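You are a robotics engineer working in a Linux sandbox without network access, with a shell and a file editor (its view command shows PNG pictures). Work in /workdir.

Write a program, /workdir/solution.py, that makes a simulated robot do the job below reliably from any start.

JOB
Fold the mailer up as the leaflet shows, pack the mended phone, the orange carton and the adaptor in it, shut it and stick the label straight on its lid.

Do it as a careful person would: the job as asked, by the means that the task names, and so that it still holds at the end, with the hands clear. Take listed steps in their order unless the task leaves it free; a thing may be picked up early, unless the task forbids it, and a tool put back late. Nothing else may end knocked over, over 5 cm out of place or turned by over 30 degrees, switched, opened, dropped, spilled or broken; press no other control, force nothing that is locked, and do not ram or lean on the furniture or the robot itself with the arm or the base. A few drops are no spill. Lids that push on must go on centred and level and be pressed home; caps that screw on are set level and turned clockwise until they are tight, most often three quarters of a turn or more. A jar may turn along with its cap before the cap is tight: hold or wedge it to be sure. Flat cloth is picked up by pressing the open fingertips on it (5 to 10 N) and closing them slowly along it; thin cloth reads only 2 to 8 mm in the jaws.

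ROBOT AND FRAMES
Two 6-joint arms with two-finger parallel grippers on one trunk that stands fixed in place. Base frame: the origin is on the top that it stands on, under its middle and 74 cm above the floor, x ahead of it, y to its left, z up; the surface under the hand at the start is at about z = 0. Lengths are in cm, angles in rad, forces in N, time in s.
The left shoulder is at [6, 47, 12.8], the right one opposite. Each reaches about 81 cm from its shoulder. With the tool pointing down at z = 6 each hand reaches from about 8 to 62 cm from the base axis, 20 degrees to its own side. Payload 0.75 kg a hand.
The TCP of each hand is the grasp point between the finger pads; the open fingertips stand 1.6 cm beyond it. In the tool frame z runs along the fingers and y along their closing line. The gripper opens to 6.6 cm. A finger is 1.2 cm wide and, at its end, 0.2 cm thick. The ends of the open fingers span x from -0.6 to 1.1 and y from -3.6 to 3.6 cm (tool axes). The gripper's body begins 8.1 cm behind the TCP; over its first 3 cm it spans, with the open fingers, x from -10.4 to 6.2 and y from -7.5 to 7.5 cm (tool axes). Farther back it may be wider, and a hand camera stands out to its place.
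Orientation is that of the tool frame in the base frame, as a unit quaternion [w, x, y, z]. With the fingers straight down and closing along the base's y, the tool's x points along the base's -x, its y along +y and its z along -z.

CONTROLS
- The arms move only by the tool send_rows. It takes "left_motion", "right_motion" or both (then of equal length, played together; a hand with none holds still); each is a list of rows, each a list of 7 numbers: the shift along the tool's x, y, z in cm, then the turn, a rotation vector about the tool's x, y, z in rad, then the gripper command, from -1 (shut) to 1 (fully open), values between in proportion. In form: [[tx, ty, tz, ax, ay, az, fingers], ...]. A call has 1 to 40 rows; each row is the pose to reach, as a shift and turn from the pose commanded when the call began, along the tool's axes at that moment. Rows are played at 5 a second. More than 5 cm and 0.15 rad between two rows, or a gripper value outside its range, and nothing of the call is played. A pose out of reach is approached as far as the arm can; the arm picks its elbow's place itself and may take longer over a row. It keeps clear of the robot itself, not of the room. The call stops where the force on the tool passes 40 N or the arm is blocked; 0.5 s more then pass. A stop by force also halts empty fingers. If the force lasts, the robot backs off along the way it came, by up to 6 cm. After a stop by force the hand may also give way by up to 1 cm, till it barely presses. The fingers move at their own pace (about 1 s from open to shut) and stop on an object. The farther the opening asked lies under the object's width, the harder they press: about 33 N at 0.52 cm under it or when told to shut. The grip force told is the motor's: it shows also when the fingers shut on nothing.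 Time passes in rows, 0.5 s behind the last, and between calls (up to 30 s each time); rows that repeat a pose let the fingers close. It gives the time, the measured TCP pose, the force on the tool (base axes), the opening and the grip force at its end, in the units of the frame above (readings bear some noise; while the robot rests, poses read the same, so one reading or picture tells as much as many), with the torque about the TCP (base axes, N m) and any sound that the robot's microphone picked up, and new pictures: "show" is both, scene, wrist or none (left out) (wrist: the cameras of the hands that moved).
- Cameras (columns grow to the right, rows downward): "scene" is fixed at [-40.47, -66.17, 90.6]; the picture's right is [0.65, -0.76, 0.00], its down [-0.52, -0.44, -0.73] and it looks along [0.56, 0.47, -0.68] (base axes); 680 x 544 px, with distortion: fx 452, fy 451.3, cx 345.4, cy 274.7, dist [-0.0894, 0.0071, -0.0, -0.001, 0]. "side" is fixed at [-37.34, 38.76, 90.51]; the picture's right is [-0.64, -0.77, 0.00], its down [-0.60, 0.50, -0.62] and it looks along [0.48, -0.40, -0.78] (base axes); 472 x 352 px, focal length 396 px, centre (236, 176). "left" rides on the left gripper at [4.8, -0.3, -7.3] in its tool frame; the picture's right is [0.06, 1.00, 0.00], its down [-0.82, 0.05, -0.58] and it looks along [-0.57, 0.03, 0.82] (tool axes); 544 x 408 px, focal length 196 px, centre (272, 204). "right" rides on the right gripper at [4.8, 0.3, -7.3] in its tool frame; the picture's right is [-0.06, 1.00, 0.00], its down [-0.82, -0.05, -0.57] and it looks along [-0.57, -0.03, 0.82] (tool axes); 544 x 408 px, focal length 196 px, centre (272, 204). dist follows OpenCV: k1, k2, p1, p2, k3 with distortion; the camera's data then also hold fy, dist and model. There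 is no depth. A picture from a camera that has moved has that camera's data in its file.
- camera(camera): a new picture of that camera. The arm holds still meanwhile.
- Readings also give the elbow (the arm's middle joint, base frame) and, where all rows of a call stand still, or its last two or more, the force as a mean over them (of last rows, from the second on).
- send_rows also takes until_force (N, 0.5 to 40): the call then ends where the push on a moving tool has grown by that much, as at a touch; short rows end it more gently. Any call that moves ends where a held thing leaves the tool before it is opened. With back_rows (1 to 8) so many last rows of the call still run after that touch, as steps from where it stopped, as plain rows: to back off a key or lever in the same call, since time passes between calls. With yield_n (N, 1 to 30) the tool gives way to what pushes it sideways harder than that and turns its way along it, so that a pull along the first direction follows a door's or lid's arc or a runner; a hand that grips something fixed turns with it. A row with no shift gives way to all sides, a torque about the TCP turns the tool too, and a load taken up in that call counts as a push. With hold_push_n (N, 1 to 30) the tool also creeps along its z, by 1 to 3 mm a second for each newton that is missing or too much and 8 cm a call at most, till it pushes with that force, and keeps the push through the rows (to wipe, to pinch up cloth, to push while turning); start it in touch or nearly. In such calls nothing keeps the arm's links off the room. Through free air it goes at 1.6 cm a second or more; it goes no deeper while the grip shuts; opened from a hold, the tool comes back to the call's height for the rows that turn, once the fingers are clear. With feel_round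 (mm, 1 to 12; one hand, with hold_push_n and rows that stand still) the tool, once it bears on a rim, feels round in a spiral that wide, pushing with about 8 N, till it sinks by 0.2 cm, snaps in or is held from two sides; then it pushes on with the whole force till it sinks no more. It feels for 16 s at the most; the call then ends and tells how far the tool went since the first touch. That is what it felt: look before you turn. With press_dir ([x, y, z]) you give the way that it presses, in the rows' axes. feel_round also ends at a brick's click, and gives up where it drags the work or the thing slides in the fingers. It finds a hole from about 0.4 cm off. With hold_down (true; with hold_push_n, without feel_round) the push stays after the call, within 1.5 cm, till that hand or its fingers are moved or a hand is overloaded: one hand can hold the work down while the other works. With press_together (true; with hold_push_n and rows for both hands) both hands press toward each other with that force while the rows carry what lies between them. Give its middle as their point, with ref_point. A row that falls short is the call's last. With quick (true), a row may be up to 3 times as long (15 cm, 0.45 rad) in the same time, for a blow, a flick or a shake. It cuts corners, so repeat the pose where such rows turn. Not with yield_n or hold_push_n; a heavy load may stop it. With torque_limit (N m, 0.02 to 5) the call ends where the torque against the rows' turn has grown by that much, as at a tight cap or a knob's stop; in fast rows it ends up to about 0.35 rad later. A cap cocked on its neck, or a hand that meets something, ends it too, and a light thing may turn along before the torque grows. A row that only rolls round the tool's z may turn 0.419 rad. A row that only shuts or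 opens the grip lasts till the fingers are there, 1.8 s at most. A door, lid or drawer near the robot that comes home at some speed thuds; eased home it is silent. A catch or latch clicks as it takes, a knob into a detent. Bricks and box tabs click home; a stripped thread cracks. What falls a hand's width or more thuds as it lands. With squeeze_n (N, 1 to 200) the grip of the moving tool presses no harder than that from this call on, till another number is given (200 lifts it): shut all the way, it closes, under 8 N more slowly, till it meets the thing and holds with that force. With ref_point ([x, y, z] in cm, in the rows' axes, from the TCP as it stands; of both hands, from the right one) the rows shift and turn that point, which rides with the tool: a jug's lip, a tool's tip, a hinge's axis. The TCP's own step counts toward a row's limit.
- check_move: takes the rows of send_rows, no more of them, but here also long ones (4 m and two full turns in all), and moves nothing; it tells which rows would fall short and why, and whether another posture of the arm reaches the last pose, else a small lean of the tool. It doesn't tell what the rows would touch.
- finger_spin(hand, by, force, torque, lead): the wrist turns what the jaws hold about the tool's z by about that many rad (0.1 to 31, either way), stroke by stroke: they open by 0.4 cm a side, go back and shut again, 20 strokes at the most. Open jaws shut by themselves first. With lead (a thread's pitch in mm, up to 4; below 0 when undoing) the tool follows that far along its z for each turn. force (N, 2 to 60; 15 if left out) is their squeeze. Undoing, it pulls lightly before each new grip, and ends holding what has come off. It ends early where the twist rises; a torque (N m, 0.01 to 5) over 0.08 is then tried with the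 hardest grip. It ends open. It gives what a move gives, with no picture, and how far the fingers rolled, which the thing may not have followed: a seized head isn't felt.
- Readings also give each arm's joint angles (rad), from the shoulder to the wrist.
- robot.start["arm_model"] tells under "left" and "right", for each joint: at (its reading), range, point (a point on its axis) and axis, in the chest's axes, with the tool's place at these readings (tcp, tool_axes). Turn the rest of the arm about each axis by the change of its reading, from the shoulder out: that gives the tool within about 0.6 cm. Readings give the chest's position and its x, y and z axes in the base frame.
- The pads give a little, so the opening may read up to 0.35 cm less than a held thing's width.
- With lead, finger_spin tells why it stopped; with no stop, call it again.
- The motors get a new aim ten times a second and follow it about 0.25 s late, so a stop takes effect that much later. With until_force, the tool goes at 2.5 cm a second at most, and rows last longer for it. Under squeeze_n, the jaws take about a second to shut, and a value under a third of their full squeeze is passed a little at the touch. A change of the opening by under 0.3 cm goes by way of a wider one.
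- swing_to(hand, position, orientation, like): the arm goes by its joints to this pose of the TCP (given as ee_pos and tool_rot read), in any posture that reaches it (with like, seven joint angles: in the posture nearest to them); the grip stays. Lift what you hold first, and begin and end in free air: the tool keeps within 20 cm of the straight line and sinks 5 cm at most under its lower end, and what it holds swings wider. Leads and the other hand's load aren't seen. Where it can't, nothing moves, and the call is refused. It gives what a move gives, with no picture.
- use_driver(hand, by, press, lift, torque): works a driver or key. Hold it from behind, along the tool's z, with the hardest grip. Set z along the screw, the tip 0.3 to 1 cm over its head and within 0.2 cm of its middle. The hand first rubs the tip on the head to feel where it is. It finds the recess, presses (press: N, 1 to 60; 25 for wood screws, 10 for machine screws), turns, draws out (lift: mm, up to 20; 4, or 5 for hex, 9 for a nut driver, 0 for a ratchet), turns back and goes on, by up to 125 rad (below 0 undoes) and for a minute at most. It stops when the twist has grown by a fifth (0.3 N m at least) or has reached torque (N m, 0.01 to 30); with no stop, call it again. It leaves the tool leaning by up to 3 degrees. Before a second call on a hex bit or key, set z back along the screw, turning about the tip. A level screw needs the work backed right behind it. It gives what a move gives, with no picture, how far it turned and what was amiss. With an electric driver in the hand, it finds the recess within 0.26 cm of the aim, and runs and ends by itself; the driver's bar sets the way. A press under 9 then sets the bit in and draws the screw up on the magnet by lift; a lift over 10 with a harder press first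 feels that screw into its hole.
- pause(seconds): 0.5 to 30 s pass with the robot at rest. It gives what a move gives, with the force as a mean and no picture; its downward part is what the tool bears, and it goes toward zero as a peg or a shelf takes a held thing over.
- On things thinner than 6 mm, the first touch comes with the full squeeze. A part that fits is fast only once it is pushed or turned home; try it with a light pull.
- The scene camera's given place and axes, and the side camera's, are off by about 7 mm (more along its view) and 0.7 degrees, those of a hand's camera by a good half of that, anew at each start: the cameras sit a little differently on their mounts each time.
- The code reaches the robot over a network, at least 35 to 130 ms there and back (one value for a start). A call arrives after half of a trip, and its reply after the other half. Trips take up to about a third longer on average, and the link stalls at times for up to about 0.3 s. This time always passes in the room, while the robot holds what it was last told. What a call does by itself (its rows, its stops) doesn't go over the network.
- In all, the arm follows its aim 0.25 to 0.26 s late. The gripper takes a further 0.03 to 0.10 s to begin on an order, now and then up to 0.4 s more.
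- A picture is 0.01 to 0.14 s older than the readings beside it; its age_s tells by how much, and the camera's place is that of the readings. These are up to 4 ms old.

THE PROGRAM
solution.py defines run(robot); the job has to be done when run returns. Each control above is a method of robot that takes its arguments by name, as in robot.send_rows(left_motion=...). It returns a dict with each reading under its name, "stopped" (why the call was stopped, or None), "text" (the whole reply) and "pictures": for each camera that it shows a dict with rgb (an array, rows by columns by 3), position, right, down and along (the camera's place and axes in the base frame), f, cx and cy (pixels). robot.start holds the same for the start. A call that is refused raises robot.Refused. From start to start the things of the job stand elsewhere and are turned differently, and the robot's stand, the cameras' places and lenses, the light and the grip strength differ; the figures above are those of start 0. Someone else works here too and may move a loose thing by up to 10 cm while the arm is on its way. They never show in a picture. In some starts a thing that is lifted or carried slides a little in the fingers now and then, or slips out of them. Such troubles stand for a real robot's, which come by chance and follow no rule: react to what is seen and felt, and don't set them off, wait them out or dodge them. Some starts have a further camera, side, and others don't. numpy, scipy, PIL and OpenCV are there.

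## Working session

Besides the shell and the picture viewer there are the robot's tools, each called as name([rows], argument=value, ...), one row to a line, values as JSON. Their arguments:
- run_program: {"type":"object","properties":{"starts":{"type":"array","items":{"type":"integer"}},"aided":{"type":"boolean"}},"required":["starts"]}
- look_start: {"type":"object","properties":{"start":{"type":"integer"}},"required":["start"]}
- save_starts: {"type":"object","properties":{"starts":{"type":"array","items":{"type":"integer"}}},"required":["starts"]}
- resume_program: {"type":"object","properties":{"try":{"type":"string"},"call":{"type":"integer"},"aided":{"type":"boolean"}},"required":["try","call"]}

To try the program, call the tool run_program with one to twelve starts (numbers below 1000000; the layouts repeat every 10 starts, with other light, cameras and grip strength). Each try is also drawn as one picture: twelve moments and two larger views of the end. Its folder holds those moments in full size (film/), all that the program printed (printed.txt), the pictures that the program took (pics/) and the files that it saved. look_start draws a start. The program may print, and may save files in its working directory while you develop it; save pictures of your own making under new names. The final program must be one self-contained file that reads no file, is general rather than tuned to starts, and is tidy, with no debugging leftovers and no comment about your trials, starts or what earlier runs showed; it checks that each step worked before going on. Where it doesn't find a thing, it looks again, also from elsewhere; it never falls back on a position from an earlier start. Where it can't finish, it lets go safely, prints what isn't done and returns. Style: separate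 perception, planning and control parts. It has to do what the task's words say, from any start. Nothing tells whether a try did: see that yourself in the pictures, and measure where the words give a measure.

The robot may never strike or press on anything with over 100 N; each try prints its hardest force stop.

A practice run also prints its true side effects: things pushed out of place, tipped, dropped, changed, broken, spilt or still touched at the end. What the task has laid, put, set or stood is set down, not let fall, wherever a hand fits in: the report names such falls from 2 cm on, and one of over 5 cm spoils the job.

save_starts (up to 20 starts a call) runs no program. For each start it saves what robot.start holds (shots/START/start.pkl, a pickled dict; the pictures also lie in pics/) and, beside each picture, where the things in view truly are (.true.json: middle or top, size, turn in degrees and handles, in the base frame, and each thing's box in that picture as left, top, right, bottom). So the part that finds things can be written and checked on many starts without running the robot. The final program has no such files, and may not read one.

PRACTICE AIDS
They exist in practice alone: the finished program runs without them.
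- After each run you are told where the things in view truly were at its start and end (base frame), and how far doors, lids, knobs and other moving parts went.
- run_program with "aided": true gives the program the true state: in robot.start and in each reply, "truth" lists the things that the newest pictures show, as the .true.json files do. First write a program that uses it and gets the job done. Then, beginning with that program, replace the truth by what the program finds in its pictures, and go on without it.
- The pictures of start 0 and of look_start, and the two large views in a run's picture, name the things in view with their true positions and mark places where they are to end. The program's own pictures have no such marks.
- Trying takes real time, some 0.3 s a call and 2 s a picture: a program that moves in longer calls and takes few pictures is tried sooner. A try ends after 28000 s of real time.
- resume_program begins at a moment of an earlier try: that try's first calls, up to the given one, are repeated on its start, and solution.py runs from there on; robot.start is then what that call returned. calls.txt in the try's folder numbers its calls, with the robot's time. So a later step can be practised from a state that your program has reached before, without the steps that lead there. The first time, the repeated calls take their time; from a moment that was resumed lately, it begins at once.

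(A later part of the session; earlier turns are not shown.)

run_program(starts=[204,200,206,209,203,207])

```text
start 204: the program ran to its end; ended at 842 s after 610 calls; force stops 1, the hardest at 44 N; side effects: none; picture: runs/124_start204/film.png
truly, at the start (base frame, cm): mailer middle [17.5, -6.2, 0.2], turned -90.0 degrees; mended phone middle [5.6, 23.2, 0.8], turned -80.0 degrees; mailer inside top [17.9, -6.2, 0.3], turned -90.0 degrees; orange carton middle [15.2, 32.7, 0.8], turned -48.0 degrees; adaptor middle [33.2, 15.6, 1.1], turned -78.0 degrees; label middle [29.4, -33.5, 7.5], turned -90.0 degrees; mailer lid middle [36.8, -6.2, 0.2], turned to -0.0 degrees (shut 90.0, open 0.0); mailer right lid wing middle [36.8, -18.0, 0.2], turned to 0.0 degrees (shut 90.0, open 0.0); mailer back wall middle [27.3, -6.2, 0.2], turned to -0.0 degrees (shut 90.0, open 0.0); mailer right back ear middle [27.1, -18.9, 0.2], turned to 0.0 degrees (shut 90.0, open 0.0); mailer tuck flap middle [46.0, -6.2, 0.2], turned to -0.0 degrees (shut 90.0, open 0.0); mailer left lid wing middle [36.8, 5.7, 0.2], turned to 0.0 degrees (shut 90.0, open 0.0); mailer left back ear middle [27.1, 6.6, 0.2], turned to 0.0 degrees (shut 90.0, open 0.0); brown tape roll middle [54.5, 40.0, 2.4], turned -90.0 degrees; mailer left inner wall middle [17.6, 15.5, 0.2], turned to 0.0 degrees (shut 90.0, open 0.0); mailer right outer wall middle [17.5, -20.1, 0.2], turned to 0.0 degrees (shut 90.0, open 0.0)
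truly, at the end (base frame, cm): mailer middle [27.9, 2.3, 0.2], turned -90.0 degrees; label middle [28.2, 2.3, 7.2], turned -89.0 degrees; label feeder middle [33.2, -33.4, 3.8], turned -90.0 degrees; mailer left wall top middle [27.9, 12.4, 7.3], turned to 81.6 degrees (shut 90.0, open 0.0); mailer left outer wall middle [27.9, 12.7, 3.7], turned to 89.7 degrees (shut 90.0, open 0.0); mailer left front ear middle [24.1, 12.3, 3.9], turned to 89.7 degrees (shut 90.0, open 0.0); mailer left inner wall middle [27.9, 12.0, 3.9], turned to 97.8 degrees (shut 90.0, open 0.0); mailer left lid wing middle [28.3, 11.3, 4.4], turned to 95.2 degrees (shut 90.0, open 0.0); mailer right wall top middle [28.0, -7.7, 7.3], turned to 81.8 degrees (shut 90.0, open 0.0); mailer right outer wall middle [28.0, -8.0, 3.7], turned to 89.7 degrees (shut 90.0, open 0.0); mailer right front ear middle [24.2, -7.7, 3.9], turned to 89.8 degrees (shut 90.0, open 0.0); mailer right inner wall middle [28.0, -7.3, 3.9], turned to 97.6 degrees (shut 90.0, open 0.0); mailer lid middle [28.2, 2.3, 7.0], turned to 93.4 degrees (shut 90.0, open 0.0); leaflet middle [51.1, -49.6, 13.3], turned -92.0 degrees; mailer tuck flap middle [22.2, 2.3, 3.6], turned to 85.9 degrees (shut 90.0, open 0.0); mailer front wall middle [21.4, 2.3, 3.7], turned to 83.7 degrees (shut 90.0, open 0.0)
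truly, parts that move: mailer lid turns from 90 (shut) to 0 (open) degrees: -0 at the start, -13.7 to 93.5 on the way, 93.4 at the end; mailer right lid wing turns from 90 (shut) to 0 (open) degrees: 0 at the start, 0 to 172 on the way, 91.8 at the end; mailer back wall turns from 90 (shut) to 0 (open) degrees: -0 at the start, -0 to 137.9 on the way, 88.8 at the end; mailer right back ear turns from 90 (shut) to 0 (open) degrees: 0 at the start, -101 to 167.6 on the way, 89.7 at the end; mailer tuck flap turns from 90 (shut) to 0 (open) degrees: -0 at the start, -0.6 to 109.4 on the way, 85.9 at the end; mailer left lid wing turns from 90 (shut) to 0 (open) degrees: 0 at the start, 0 to 172 on the way, 95.2 at the end; mailer left back ear turns from 90 (shut) to 0 (open) degrees: 0 at the start, -5.9 to 163.3 on the way, 89.5 at the end; mailer left inner wall turns from 90 (shut) to 0 (open) degrees: 0 at the start, 0 to 109.5 on the way, 97.8 at the end
bring the mailer to its place for the walls: a move ended early: stopped in row 5 (left hand): the force on the tool passed its limit at 44 N (the readings are from after the stop); the commanded pose is now the measured one.
The mailer is folded, packed, shut and labelled.

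start 200: the program ran to its end; ended at 768 s after 549 calls; force stops 0; side effects: none; picture: runs/124_start200/film.png
truly, at the start (base frame, cm): mailer middle [14.5, -9.0, 0.2], turned -95.0 degrees; mended phone middle [5.2, 25.9, 0.8], turned -93.0 degrees; mailer inside top [14.9, -9.0, 0.3], turned -95.0 degrees; orange carton middle [20.1, 32.6, 0.8], turned -87.0 degrees; adaptor middle [17.3, 22.6, 1.1], turned -102.0 degrees; label middle [29.2, -42.6, 7.5], turned -127.0 degrees; mailer left lid wing middle [34.7, 1.3, 0.2], turned to 0.0 degrees (shut 90.0, open 0.0); mailer back wall middle [24.2, -9.8, 0.2], turned to -0.0 degrees (shut 90.0, open 0.0); mailer lid middle [33.7, -10.6, 0.2], turned to -0.0 degrees (shut 90.0, open 0.0); mailer left back ear middle [25.1, 3.0, 0.2], turned to 0.0 degrees (shut 90.0, open 0.0); mailer left inner wall middle [16.3, 12.6, 0.2], turned to 0.0 degrees (shut 90.0, open 0.0); mailer tuck flap middle [42.8, -11.3, 0.2], turned to -0.0 degrees (shut 90.0, open 0.0); mailer right lid wing middle [32.7, -22.4, 0.2], turned to 0.0 degrees (shut 90.0, open 0.0); mailer left wall top middle [15.9, 8.8, 0.2], turned to 0.0 degrees (shut 90.0, open 0.0); mailer right back ear middle [23.0, -22.5, 0.2], turned to 0.0 degrees (shut 90.0, open 0.0); mailer left outer wall middle [15.6, 4.9, 0.2], turned to 0.0 degrees (shut 90.0, open 0.0)
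truly, at the end (base frame, cm): mailer middle [28.6, 2.4, 0.2], turned -89.0 degrees; label middle [29.0, 2.6, 7.2], turned -89.0 degrees; mailer left wall top middle [28.4, 12.5, 7.3], turned to 82.7 degrees (shut 90.0, open 0.0); label feeder middle [32.2, -44.9, 3.8], turned -127.0 degrees; mailer left outer wall middle [28.4, 12.8, 3.7], turned to 89.7 degrees (shut 90.0, open 0.0); mailer left lid wing middle [28.6, 11.4, 4.4], turned to 95.5 degrees (shut 90.0, open 0.0); mailer left inner wall middle [28.4, 12.1, 3.8], turned to 96.7 degrees (shut 90.0, open 0.0); mailer right wall top middle [28.9, -7.6, 7.3], turned to 83.9 degrees (shut 90.0, open 0.0); mailer right outer wall middle [28.9, -7.9, 3.7], turned to 89.7 degrees (shut 90.0, open 0.0); mailer right front ear middle [25.1, -7.6, 3.8], turned to 89.9 degrees (shut 90.0, open 0.0); mailer right inner wall middle [28.9, -7.2, 3.8], turned to 95.5 degrees (shut 90.0, open 0.0); mailer lid middle [28.7, 2.4, 7.0], turned to 91.1 degrees (shut 90.0, open 0.0); mailer tuck flap middle [22.7, 2.3, 3.6], turned to 88.4 degrees (shut 90.0, open 0.0); mailer front wall middle [22.1, 2.3, 3.7], turned to 83.8 degrees (shut 90.0, open 0.0); mailer back wall middle [34.7, 2.6, 3.7], turned to 91.1 degrees (shut 90.0, open 0.0); leaflet middle [52.4, -51.0, 13.3], turned -90.0 degrees
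truly, parts that move: mailer left lid wing turns from 90 (shut) to 0 (open) degrees: 0 at the start, 0 to 172 on the way, 95.5 at the end; mailer back wall turns from 90 (shut) to 0 (open) degrees: -0 at the start, -0 to 137.7 on the way, 91.1 at the end; mailer lid turns from 90 (shut) to 0 (open) degrees: -0 at the start, -11.9 to 91.2 on the way, 91.1 at the end; mailer left back ear turns from 90 (shut) to 0 (open) degrees: 0 at the start, -5.6 to 167.4 on the way, 89.5 at the end; mailer left inner wall turns from 90 (shut) to 0 (open) degrees: 0 at the start, 0 to 110.5 on the way, 96.7 at the end; mailer tuck flap turns from 90 (shut) to 0 (open) degrees: -0 at the start, -0 to 107.3 on the way, 88.4 at the end; mailer right lid wing turns from 90 (shut) to 0 (open) degrees: 0 at the start, 0 to 172 on the way, 93.5 at the end; mailer left wall top turns from 90 (shut) to 0 (open) degrees: 0 at the start, 0 to 91 on the way, 82.7 at the end
The mailer is folded, packed, shut and labelled.

start 206: the program ran to its end; ended at 812 s after 566 calls; force stops 0; side effects: none; picture: runs/124_start206/film.png
truly, at the start (base frame, cm): mailer middle [20.8, -0.5, 0.2], turned -53.0 degrees; mended phone middle [2.7, 24.6, 0.8], turned -94.0 degrees; mailer inside top [21.1, -0.3, 0.3], turned -53.0 degrees; orange carton middle [20.5, 35.6, 0.8], turned -48.0 degrees; adaptor middle [17.8, 23.4, 1.1], turned -104.0 degrees; label middle [27.7, -48.2, 7.5], turned -124.0 degrees; brown tape roll middle [54.5, 40.0, 2.4], turned -90.0 degrees; mailer tuck flap middle [43.6, 16.5, 0.2], turned to -0.0 degrees (shut 90.0, open 0.0); mailer right outer wall middle [29.1, -11.7, 0.2], turned to 0.0 degrees (shut 90.0, open 0.0); mailer right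 back ear middle [36.1, -5.0, 0.2], turned to 0.0 degrees (shut 90.0, open 0.0); mailer back wall middle [28.6, 5.3, 0.2], turned to -0.0 degrees (shut 90.0, open 0.0); mailer right wall top middle [31.4, -14.8, 0.2], turned to 0.0 degrees (shut 90.0, open 0.0); mailer left lid wing middle [29.2, 20.5, 0.2], turned to 0.0 degrees (shut 90.0, open 0.0); mailer right front ear middle [20.7, -16.5, 0.2], turned to -0.0 degrees (shut 90.0, open 0.0); mailer right inner wall middle [33.7, -17.9, 0.2], turned to 0.0 degrees (shut 90.0, open 0.0); mailer front wall middle [13.0, -6.3, 0.2], turned to 0.0 degrees (shut 90.0, open 0.0)
truly, at the end (base frame, cm): mailer middle [27.3, 2.5, 0.2], turned -88.0 degrees; label middle [27.4, 2.7, 7.2], turned -89.0 degrees; mailer left wall top middle [27.0, 12.6, 7.3], turned to 82.5 degrees (shut 90.0, open 0.0); mailer left outer wall middle [27.0, 12.9, 3.7], turned to 89.7 degrees (shut 90.0, open 0.0); mailer left front ear middle [23.2, 12.4, 3.9], turned to 89.9 degrees (shut 90.0, open 0.0); mailer left lid wing middle [27.1, 11.5, 4.4], turned to 95.3 degrees (shut 90.0, open 0.0); mailer left inner wall middle [27.0, 12.2, 3.8], turned to 96.9 degrees (shut 90.0, open 0.0); mailer right wall top middle [27.7, -7.5, 7.3], turned to 80.7 degrees (shut 90.0, open 0.0); label feeder middle [30.9, -50.3, 3.8], turned -124.0 degrees; mailer right outer wall middle [27.7, -7.8, 3.7], turned to 89.7 degrees (shut 90.0, open 0.0); mailer right front ear middle [23.9, -7.6, 3.9], turned to 89.8 degrees (shut 90.0, open 0.0); mailer right inner wall middle [27.6, -7.1, 3.9], turned to 98.6 degrees (shut 90.0, open 0.0); mailer lid middle [27.3, 2.5, 7.0], turned to 91.1 degrees (shut 90.0, open 0.0); leaflet middle [51.3, -46.6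, 13.3], turned -87.0 degrees; mailer tuck flap middle [21.4, 2.4, 3.6], turned to 88.4 degrees (shut 90.0, open 0.0); mailer front wall middle [20.8, 2.3, 3.7], turned to 83.7 degrees (shut 90.0, open 0.0)
truly, parts that move: mailer tuck flap turns from 90 (shut) to 0 (open) degrees: -0 at the start, -0.3 to 109.5 on the way, 88.4 at the end; mailer right outer wall turns from 90 (shut) to 0 (open) degrees: 0 at the start, -0.1 to 90.5 on the way, 89.7 at the end; mailer right back ear turns from 90 (shut) to 0 (open) degrees: 0 at the start, -101.2 to 167.7 on the way, 89.6 at the end; mailer back wall turns from 90 (shut) to 0 (open) degrees: -0 at the start, -0 to 138.2 on the way, 91.1 at the end; mailer right wall top turns from 90 (shut) to 0 (open) degrees: 0 at the start, -1.5 to 89.4 on the way, 80.7 at the end; mailer left lid wing turns from 90 (shut) to 0 (open) degrees: 0 at the start, 0 to 172 on the way, 95.3 at the end; mailer right front ear turns from 90 (shut) to 0 (open) degrees: -0 at the start, -6.3 to 168.8 on the way, 89.8 at the end; mailer right inner wall turns from 90 (shut) to 0 (open) degrees: 0 at the start, -1.1 to 107.3 on the way, 98.6 at the end
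The mailer is folded, packed, shut and labelled.

start 209: the program ran to its end; ended at 790 s after 551 calls; force stops 0; side effects: none; picture: runs/124_start209/film.png
truly, at the start (base frame, cm): mailer middle [24.7, -4.0, 0.2], turned -118.0 degrees; mended phone middle [6.5, 25.7, 0.8], turned -79.0 degrees; mailer inside top [25.0, -4.2, 0.3], turned -118.0 degrees; orange carton middle [30.3, 26.9, 0.8], turned -83.0 degrees; adaptor middle [19.7, 19.6, 1.1], turned -99.0 degrees; label middle [26.3, -40.2, 7.5], turned -63.0 degrees; mailer back wall middle [33.3, -8.5, 0.2], turned to -0.0 degrees (shut 90.0, open 0.0); mailer lid middle [41.7, -13.0, 0.2], turned to -0.0 degrees (shut 90.0, open 0.0); mailer right back ear middle [27.2, -19.7, 0.2], turned to 0.0 degrees (shut 90.0, open 0.0); mailer right lid wing middle [36.2, -23.5, 0.2], turned to 0.0 degrees (shut 90.0, open 0.0); mailer left inner wall middle [34.8, 15.1, 0.2], turned to 0.0 degrees (shut 90.0, open 0.0); mailer left wall top middle [33.0, 11.8, 0.2], turned to 0.0 degrees (shut 90.0, open 0.0); mailer left outer wall middle [31.2, 8.3, 0.2], turned to 0.0 degrees (shut 90.0, open 0.0); mailer left front ear middle [22.2, 11.8, 0.2], turned to -0.0 degrees (shut 90.0, open 0.0); mailer right outer wall middle [18.2, -16.2, 0.2], turned to 0.0 degrees (shut 90.0, open 0.0); mailer left back ear middle [39.1, 2.8, 0.2], turned to 0.0 degrees (shut 90.0, open 0.0)
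truly, at the end (base frame, cm): mailer middle [27.9, 2.6, 0.2], turned -90.0 degrees; label middle [27.9, 2.6, 7.2], turned -90.0 degrees; label feeder middle [29.7, -38.5, 3.8], turned -63.0 degrees; mailer left wall top middle [28.0, 12.6, 7.3], turned to 81.6 degrees (shut 90.0, open 0.0); mailer left outer wall middle [28.0, 12.9, 3.7], turned to 89.7 degrees (shut 90.0, open 0.0); mailer left front ear middle [24.2, 12.6, 3.9], turned to 89.5 degrees (shut 90.0, open 0.0); mailer left inner wall middle [28.0, 12.2, 3.9], turned to 97.8 degrees (shut 90.0, open 0.0); mailer left lid wing middle [28.0, 11.5, 4.4], turned to 95.9 degrees (shut 90.0, open 0.0); mailer right wall top middle [27.8, -7.5, 7.3], turned to 81.5 degrees (shut 90.0, open 0.0); mailer right outer wall middle [27.8, -7.8, 3.7], turned to 89.7 degrees (shut 90.0, open 0.0); mailer right front ear middle [24.0, -7.4, 3.9], turned to 89.5 degrees (shut 90.0, open 0.0); mailer right inner wall middle [27.8, -7.1, 3.9], turned to 97.8 degrees (shut 90.0, open 0.0); mailer lid middle [27.9, 2.6, 7.0], turned to 91.1 degrees (shut 90.0, open 0.0); leaflet middle [49.6, -49.1, 13.3], turned -88.0 degrees; mailer tuck flap middle [22.0, 2.6, 3.6], turned to 88.4 degrees (shut 90.0, open 0.0); mailer front wall middle [21.3, 2.6, 3.7], turned to 83.8 degrees (shut 90.0, open 0.0)
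truly, parts that move: mailer back wall turns from 90 (shut) to 0 (open) degrees: -0 at the start, -0 to 138.1 on the way, 91.1 at the end; mailer lid turns from 90 (shut) to 0 (open) degrees: -0 at the start, -12.5 to 91.2 on the way, 91.1 at the end; mailer right back ear turns from 90 (shut) to 0 (open) degrees: 0 at the start, -101.4 to 167 on the way, 89.7 at the end; mailer right lid wing turns from 90 (shut) to 0 (open) degrees: 0 at the start, 0 to 172 on the way, 90.3 at the end; mailer left inner wall turns from 90 (shut) to 0 (open) degrees: 0 at the start, -0.1 to 109.9 on the way, 97.8 at the end; mailer left wall top turns from 90 (shut) to 0 (open) degrees: 0 at the start, -0.2 to 90.7 on the way, 81.6 at the end; mailer left outer wall turns from 90 (shut) to 0 (open) degrees: 0 at the start, -1.6 to 90.4 on the way, 89.7 at the end; mailer left front ear turns from 90 (shut) to 0 (open) degrees: -0 at the start, -6.9 to 164.9 on the way, 89.5 at the end
The mailer is folded, packed, shut and labelled.

start 203: the program ran to its end; ended at 789 s after 551 calls; force stops 0; side effects: none; picture: runs/124_start203/film.png
truly, at the start (base frame, cm): mailer middle [16.6, -5.7, 0.2], turned -101.0 degrees; mended phone middle [4.4, 19.4, 0.8], turned -62.0 degrees; mailer inside top [17.0, -5.8, 0.3], turned -101.0 degrees; orange carton middle [26.3, 31.7, 0.8], turned -95.0 degrees; adaptor middle [20.0, 24.0, 1.1], turned -110.0 degrees; label middle [26.4, -45.7, 7.5], turned -69.0 degrees; mailer lid middle [35.5, -9.5, 0.2], turned to -0.0 degrees (shut 90.0, open 0.0); mailer back wall middle [26.2, -7.6, 0.2], turned to -0.0 degrees (shut 90.0, open 0.0); mailer right lid wing middle [33.2, -21.1, 0.2], turned to 0.0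 degrees (shut 90.0, open 0.0); mailer tuck flap middle [44.5, -11.3, 0.2], turned to -0.0 degrees (shut 90.0, open 0.0); mailer right back ear middle [23.5, -20.1, 0.2], turned to 0.0 degrees (shut 90.0, open 0.0); mailer left lid wing middle [37.9, 2.1, 0.2], turned to 0.0 degrees (shut 90.0, open 0.0); mailer left inner wall middle [20.9, 15.5, 0.2], turned to 0.0 degrees (shut 90.0, open 0.0); mailer left back ear middle [28.5, 4.9, 0.2], turned to 0.0 degrees (shut 90.0, open 0.0); mailer left wall top middle [20.2, 11.7, 0.2], turned to 0.0 degrees (shut 90.0, open 0.0); mailer left outer wall middle [19.4, 7.9, 0.2], turned to 0.0 degrees (shut 90.0, open 0.0)
truly, at the end (base frame, cm): mailer middle [27.6, 2.7, 0.2], turned -90.0 degrees; label middle [27.8, 2.7, 7.2], turned -90.0 degrees; mailer left wall top middle [27.6, 12.7, 7.3], turned to 81.3 degrees (shut 90.0, open 0.0); label feeder middle [30.0, -44.4, 3.8], turned -69.0 degrees; mailer left outer wall middle [27.6, 13.0, 3.7], turned to 89.7 degrees (shut 90.0, open 0.0); mailer left front ear middle [23.8, 12.7, 3.9], turned to 89.8 degrees (shut 90.0, open 0.0); mailer left lid wing middle [27.7, 11.8, 4.4], turned to 92.6 degrees (shut 90.0, open 0.0); mailer left inner wall middle [27.6, 12.3, 3.9], turned to 98.1 degrees (shut 90.0, open 0.0); mailer right wall top middle [27.7, -7.3, 7.3], turned to 83.1 degrees (shut 90.0, open 0.0); mailer right outer wall middle [27.7, -7.7, 3.7], turned to 89.7 degrees (shut 90.0, open 0.0); mailer right front ear middle [23.9, -7.3, 3.9], turned to 89.9 degrees (shut 90.0, open 0.0); mailer right inner wall middle [27.7, -6.9, 3.8], turned to 96.3 degrees (shut 90.0, open 0.0); mailer lid middle [27.7, 2.7, 7.0], turned to 91.1 degrees (shut 90.0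, open 0.0); leaflet middle [51.8, -48.1, 13.3], turned -92.0 degrees; mailer tuck flap middle [21.7, 2.7, 3.6], turned to 88.4 degrees (shut 90.0, open 0.0); mailer front wall middle [21.1, 2.7, 3.7], turned to 83.7 degrees (shut 90.0, open 0.0)
truly, parts that move: mailer lid turns from 90 (shut) to 0 (open) degrees: -0 at the start, -13.6 to 91.2 on the way, 91.1 at the end; mailer back wall turns from 90 (shut) to 0 (open) degrees: -0 at the start, -0 to 138.6 on the way, 91.1 at the end; mailer right lid wing turns from 90 (shut) to 0 (open) degrees: 0 at the start, 0 to 172 on the way, 89.8 at the end; mailer tuck flap turns from 90 (shut) to 0 (open) degrees: -0 at the start, -0 to 108.9 on the way, 88.4 at the end; mailer right back ear turns from 90 (shut) to 0 (open) degrees: 0 at the start, -101.7 to 168 on the way, 89.7 at the end; mailer left lid wing turns from 90 (shut) to 0 (open) degrees: 0 at the start, 0 to 172 on the way, 92.6 at the end; mailer left inner wall turns from 90 (shut) to 0 (open) degrees: 0 at the start, 0 to 109.8 on the way, 98.1 at the end; mailer left back ear turns from 90 (shut) to 0 (open) degrees: 0 at the start, -7.4 to 163.7 on the way, 89.6 at the end
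The mailer is folded, packed, shut and labelled.

start 207: the program ran to its end; ended at 824 s after 581 calls; force stops 0; side effects: none; picture: runs/124_start207/film.png
truly, at the start (base frame, cm): mailer middle [16.4, -10.8, 0.2], turned -92.0 degrees; mended phone middle [5.5, 20.3, 0.8], turned -87.0 degrees; mailer inside top [16.8, -10.8, 0.3], turned -92.0 degrees; orange carton middle [19.4, 35.7, 0.8], turned -118.0 degrees; adaptor middle [18.6, 23.0, 1.1], turned -79.0 degrees; label middle [24.1, -40.2, 9.0], turned -82.0 degrees; mailer lid middle [35.6, -11.3, 0.2], turned to 0.0 degrees (shut 90.0, open 0.0); mailer back wall middle [26.1, -11.1, 0.2], turned to 0.0 degrees (shut 90.0, open 0.0); mailer right lid wing middle [35.3, -23.2, 0.2], turned to 0.0 degrees (shut 90.0, open 0.0); mailer tuck flap middle [44.8, -11.6, 0.2], turned to 0.0 degrees (shut 90.0, open 0.0); mailer right back ear middle [25.6, -23.8, 0.2], turned to 0.0 degrees (shut 90.0, open 0.0); mailer left lid wing middle [36.0, 0.5, 0.2], turned to 0.0 degrees (shut 90.0, open 0.0); mailer left back ear middle [26.3, 1.7, 0.2], turned to 0.0 degrees (shut 90.0, open 0.0); mailer left inner wall middle [17.0, 10.8, 0.2], turned to 0.0 degrees (shut 90.0, open 0.0); mailer left wall top middle [16.9, 7.0, 0.2], turned to 0.0 degrees (shut 90.0, open 0.0); mailer right outer wall middle [16.0, -24.7, 0.2], turned to 0.0 degrees (shut 90.0, open 0.0)
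truly, at the end (base frame, cm): mailer middle [27.7, 2.5, 0.2], turned -89.0 degrees; label middle [27.9, 2.6, 7.2], turned -89.0 degrees; label feeder middle [27.4, -39.9, 3.8], turned -82.0 degrees; mailer left wall top middle [27.6, 12.6, 7.3], turned to 80.8 degrees (shut 90.0, open 0.0); mailer left outer wall middle [27.6, 12.9, 3.7], turned to 89.7 degrees (shut 90.0, open 0.0); mailer left lid wing middle [27.7, 11.5, 4.4], turned to 94.9 degrees (shut 90.0, open 0.0); mailer left inner wall middle [27.6, 12.2, 3.9], turned to 98.5 degrees (shut 90.0, open 0.0); mailer right wall top middle [27.8, -7.5, 7.3], turned to 82.2 degrees (shut 90.0, open 0.0); mailer right outer wall middle [27.8, -7.8, 3.7], turned to 89.7 degrees (shut 90.0, open 0.0); mailer right front ear middle [24.1, -7.5, 3.8], turned to 89.5 degrees (shut 90.0, open 0.0); mailer right inner wall middle [27.8, -7.1, 3.8], turned to 97.2 degrees (shut 90.0, open 0.0); leaflet middle [50.2, -46.8, 13.3], turned -89.0 degrees; mailer lid middle [27.7, 2.5, 7.0], turned to 91.1 degrees (shut 90.0, open 0.0); mailer tuck flap middle [21.8, 2.5, 3.6], turned to 88.4 degrees (shut 90.0, open 0.0); mailer front wall middle [21.2, 2.5, 3.7], turned to 84.3 degrees (shut 90.0, open 0.0); mailer back wall middle [33.8, 2.6, 3.7], turned to 91.1 degrees (shut 90.0, open 0.0)
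truly, parts that move: mailer lid turns from 90 (shut) to 0 (open) degrees: 0 at the start, -12.4 to 91.2 on the way, 91.1 at the end; mailer back wall turns from 90 (shut) to 0 (open) degrees: 0 at the start, 0 to 137.8 on the way, 91.1 at the end; mailer right lid wing turns from 90 (shut) to 0 (open) degrees: 0 at the start, 0 to 171.2 on the way, 89.4 at the end; mailer tuck flap turns from 90 (shut) to 0 (open) degrees: 0 at the start, 0 to 107.2 on the way, 88.4 at the end; mailer right back ear turns from 90 (shut) to 0 (open) degrees: 0 at the start, -101.1 to 165.8 on the way, 89.8 at the end; mailer left lid wing turns from 90 (shut) to 0 (open) degrees: 0 at the start, -0.1 to 172 on the way, 94.9 at the end; mailer left back ear turns from 90 (shut) to 0 (open) degrees: 0 at the start, -5.7 to 163.3 on the way, 89.5 at the end; mailer left inner wall turns from 90 (shut) to 0 (open) degrees: 0 at the start, -0.1 to 109.7 on the way, 98.5 at the end
pack the adaptor: the adaptor is not in the fingers, which closed to 0.0 cm.
The mailer is folded, packed, shut and labelled.
```

View /workdir/runs/124_start204/film.png

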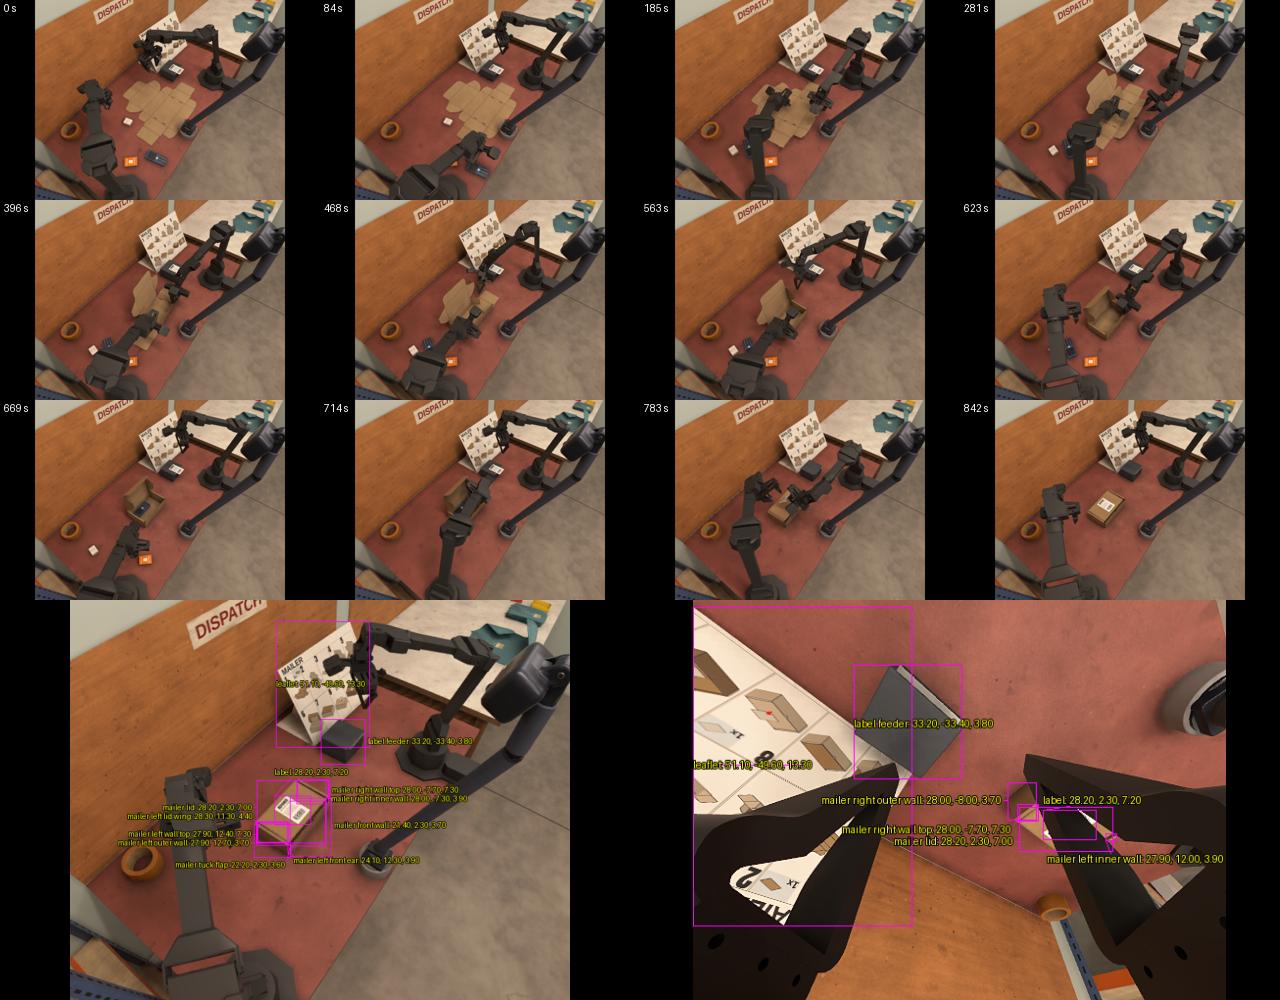

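```bash
cd /workdir; cp solution.py /workdir/final_v1.py; cat runs/124_start204/printed.txt; sed -n 36,75p runs/124_start204/calls.txt | tr '\n' ';'; ls runs/124_start204/pics | grep png | sed -n 20,50p | tr '\n' ' '
```

```text
bring the mailer to its place for the walls: a move ended early: stopped in row 5 (left hand): the force on the tool passed its limit at 44 N (the readings are from after the stop); the commanded pose is now the measured one.
The mailer is folded, packed, shut and labelled.
36 50.4 s camera;37 50.4 s camera;38 50.5 s camera;39 52.3 s send_rows;40 52.3 s camera;41 58.5 s send_rows;42 58.5 s camera;43 59.5 s send_rows;44 61.4 s send_rows;45 62.1 s swing_to;46 63.1 s send_rows;47 64.5 s send_rows;48 69.9 s send_rows;49 70.6 s swing_to;50 71.6 s send_rows;51 73.0 s send_rows;52 74.7 s send_rows;53 74.8 s camera;54 74.9 s camera;55 74.9 s camera;56 75.0 s camera;57 83.3 s send_rows;58 83.4 s camera;59 83.5 s camera;60 83.6 s camera;61 88.6 s send_rows;62 88.7 s camera;63 90.8 s send_rows;64 90.8 s camera;65 94.2 s send_rows;66 94.3 s camera;67 97.7 s send_rows;68 97.7 s camera;69 98.7 s send_rows;70 100.3 s send_rows;71 102.6 s send_rows;72 103.8 s send_rows;73 110.4 s send_rows;74 111.4 s send_rows;75 112.3 s send_rows;036_side.png 037_scene.png 038_side.png 040_right.png 042_right.png 043_scene.png 044_side.png 046_left.png 049_left.png 062_scene.png 063_side.png 064_left.png 065_right.png 068_left.png 069_scene.png 070_side.png 073_left.png 075_left.png 078_left.png 080_left.png 094_left.png 109_scene.png 110_side.png 111_left.png 112_right.png 118_scene.png 119_side.png 120_left.png 121_right.png 124_scene.png 125_side.png 
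```

```bash
cd /workdir; python3 - <<'EOF'
import cv2,numpy as np
d='runs/124_start204/pics/'
ims=[cv2.resize(cv2.imread(d+n+'.png'),(544,408)) for n in ('046_left','049_left','075_left','043_scene','062_scene','080_left')]
cv2.imwrite('pics/a.png',np.vstack([np.hstack(ims[:3]),np.hstack(ims[3:])]))
EOF
sed -n 1,151p src/30_planning.py
```

```text
# =============================================================================
# Planning: what is in the way, and paths round it
# =============================================================================

def _finger_balls():
    """(x, y, z, radius) of balls that fill a shut finger, in the tip's frame."""
    rows = [(0, 0.15, -0.4, 0.45), (0, 0.3, -1.2, 0.6)]
    for depth, columns in ((2.2, 2), (3.4, 2), (4.8, 2), (6.4, 3), (8.3, 3)):
        inner, outer = 0.073 * depth, min(0.23 + 0.34 * depth, 2.6)
        radius = (outer - inner) / 2 + 0.2
        for x in np.linspace(-min(0.5 + 0.31 * depth, 2.6) + radius, 0.5 + 0.33 * min(depth, 6.4) - radius, columns):
            rows.append((x, (inner + outer) / 2, -depth, radius))
    return np.array(rows)


FINGER_BALLS = _finger_balls()
BODY_BALLS = np.array([(x, y, -11.2, 1.7) for x in (-0.9, 1.4) for y in np.linspace(-6.1, 6.1, 6)]
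                      + [(3.5, 0, -9.9, 1.1), (5.2, 0, -9.7, 1.2)]
                      + [(0, 0, -depth, 3.4) for depth in (13.5, 16.5, 19.5, 22)]
                      + [(-5, 0, -14.3, 2.3), (-8.4, -0.6, -14, 2.4), (-8.4, 0.6, -14, 2.4)])
CAMERA_BALLS = 2 * len(FINGER_BALLS) + np.array([12, 13])


def hand_balls(tip, gap):
    """The gripper as balls."""
    finger = FINGER_BALLS + [0, gap / 2, 0, 0]
    balls = np.vstack([np.stack([finger, finger * [1, -1, 1, 1]], 1).reshape(-1, 4), BODY_BALLS])
    return np.c_[tip @ balls[:, :3], balls[:, 3]]


def ball_row(start, end, radius, count):
    return np.c_[np.linspace(start, end, count), np.full(count, radius)]


NO_LOAD = np.zeros((0, 4))


def arm_balls(model, joints, gap, load=NO_LOAD):
    """The gripper, the forearm and a load (given in the tip's frame) as balls."""
    tcp, points, _ = model.chain.links(joints + model.values[:6])
    foot = model.foot(model.values)
    tip = foot @ tcp @ TIP
    return np.vstack([hand_balls(tip, gap), ball_row(foot @ points[4], foot @ points[2], 3.6, 9)[1:],
                      np.c_[tip @ load[:, :3], load[:, 3]]])


TRUNK_BALLS = np.vstack([ball_row((0, 0, 1), (0, 0, 6), 4.9, 3), ball_row((-1, 0, 10), (-14, 0, 50), 2.8, 16)]
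                        + [[(6, 47 * s, 4, 11), (6, 47 * s, 12, 9)] for s in (1, -1)])
# The board behind the table, and the back corners, where the leaflet's stand and the tape are kept.
KEEP_OUT = {"board": Block.standing(69.5, 0, 0, (20, 200, 90)), "tape": Block.standing(55, 42, 0, (13, 30, 5)),
            "leaflet": Block(Pose((39, -50, 0), turn(EY, 30)) @ Pose((8, 0, 15)), (16, 51, 34))}


class Room:
    """What a hand has to keep clear of: blocks, the mailer's panels, the robot and further balls."""

    def __init__(self, blocks, mailer=None, angles=None, balls=()):
        self.blocks, self.balls = {**KEEP_OUT, **blocks}, np.vstack([TRUNK_BALLS, *balls])
        self.panels = {name: (mailer @ pose).inv() for name, pose in panel_poses(angles).items()} if mailer else {}

    def gaps(self, balls):
        """For each obstacle, how far the nearest of these balls is from it."""
        centres, radii = balls[:, :3], balls[:, 3]
        found = {"table": (centres[:, 2] - radii).min(),
                 "robot": (cdist(centres, self.balls[:, :3]) - radii[:, None] - self.balls[:, 3]).min()}
        for name, block in self.blocks.items():
            found[name] = (block.distances(centres) - radii).min()
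        for name, to_panel in self.panels.items():
            local = to_panel @ centres
            found[name] = (np.hypot(beside_panel(name, local), local[:, 2] - CARD / 2) - CARD / 2 - radii).min()
        return found

    def clearance(self, balls, but=()):
        return min(gap for name, gap in self.gaps(balls).items() if name not in but)


def joint_margin(chain, joints):
    """How far the arm is from its joints' limits and from a straight wrist."""
    return min((joints - chain.limits[:, 0]).min(), (chain.limits[:, 1] - joints).min(), abs(joints[4]) - 0.12)


def posture(model, tip):
    """The joint angles for a tip pose with the wrist the usual way round, or None."""
    chain = model.chain
    waist = chain.home[0] + np.radians(heading(tip.p - chain.points[0]) - heading(chain.tcp.p - chain.points[0]))
    for roll in (0, 2, -2):
        joints = model.joints_for(tip, vec(waist, 0.1, 2.0, 0, 1.0, roll))
        joints[[3, 5]] = wrap(joints[[3, 5]], 2 * np.pi)
        if np.abs(model.tip(joints).minus(tip)).max() < 0.02 and joints[4] > 0:
            return joints if joint_margin(chain, joints) > 0.04 else None
    return None


JOINT_REACH = vec(45, 45, 35, 20, 22, 11)


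def plan_route(model, start, goal, gap, room, load=NO_LOAD, margin=1.5):
    """Joint angles that lead from start to goal through free air, or None.

    Two trees grow towards each other. Near its ends the route may be as close
    to things as the ends are themselves.
    """
    def apart(a, b):
        return np.linalg.norm((a - b) * JOINT_REACH, axis=-1)

    ends = [(q, min(room.clearance(arm_balls(model, q, gap, load)) - 0.2, margin)) for q in (start, goal)]

    def free(q):
        needed = min([margin] + [least + 0.1 * apart(q, end) for end, least in ends])
        return joint_margin(model.chain, q) > 0.03 and room.clearance(arm_balls(model, q, gap, load)) >= needed

    def advance(a, b, limit=np.inf):
        """The farthest free point on the way from a to b."""
        count, last = int(apart(a, b) / 1.2) + 1, a
        for k in range(1, count + 1):
            q = a + (b - a) * k / count
            if k * 1.2 > limit or not free(q):
                return last
            last = q
        return b

    def shorten(route):
        """Leaves out corners, and cuts across those that stay."""
        for cut in (0.5, 0.3, 0.2):
            k = 0
            while k < len(route) - 2:
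                far = next((j for j in range(len(route) - 1, k + 1, -1) if advance(route[k], route[j]) is route[j]), k + 1)
                route = route[:k + 1] + route[far:]
                k += 1
            for k in range(len(route) - 2, 0, -1):
                a, b = (route[k] + (route[k + side] - route[k]) * cut for side in (-1, 1))
                if advance(a, b) is b:
                    route = route[:k] + [a, b] + route[k + 1:]
        return route[1:]

    random = np.random.default_rng(0)
    trees = [[[start]], [[goal]]]
    for attempt in range(600):
        grown, other = trees[attempt % 2], trees[1 - attempt % 2]
        target = start if attempt == 0 else start + (goal - start) * random.random() + random.normal(
            0, 8 + attempt / 20, 6) / JOINT_REACH - [0, 0.1, 0.2, 0, 0, 0]
        branch = min(grown, key=lambda path: apart(path[-1], target))
        branch = branch + [advance(branch[-1], target, 15)]
        grown.append(branch)
        meeting = min(other, key=lambda path: apart(path[-1], branch[-1]))
        reached = advance(meeting[-1], branch[-1])
        if reached is branch[-1]:
            return shorten((branch + meeting[::-1])[::1 if attempt % 2 == 0 else -1])
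        other.append(meeting + [reached])
    return None
```

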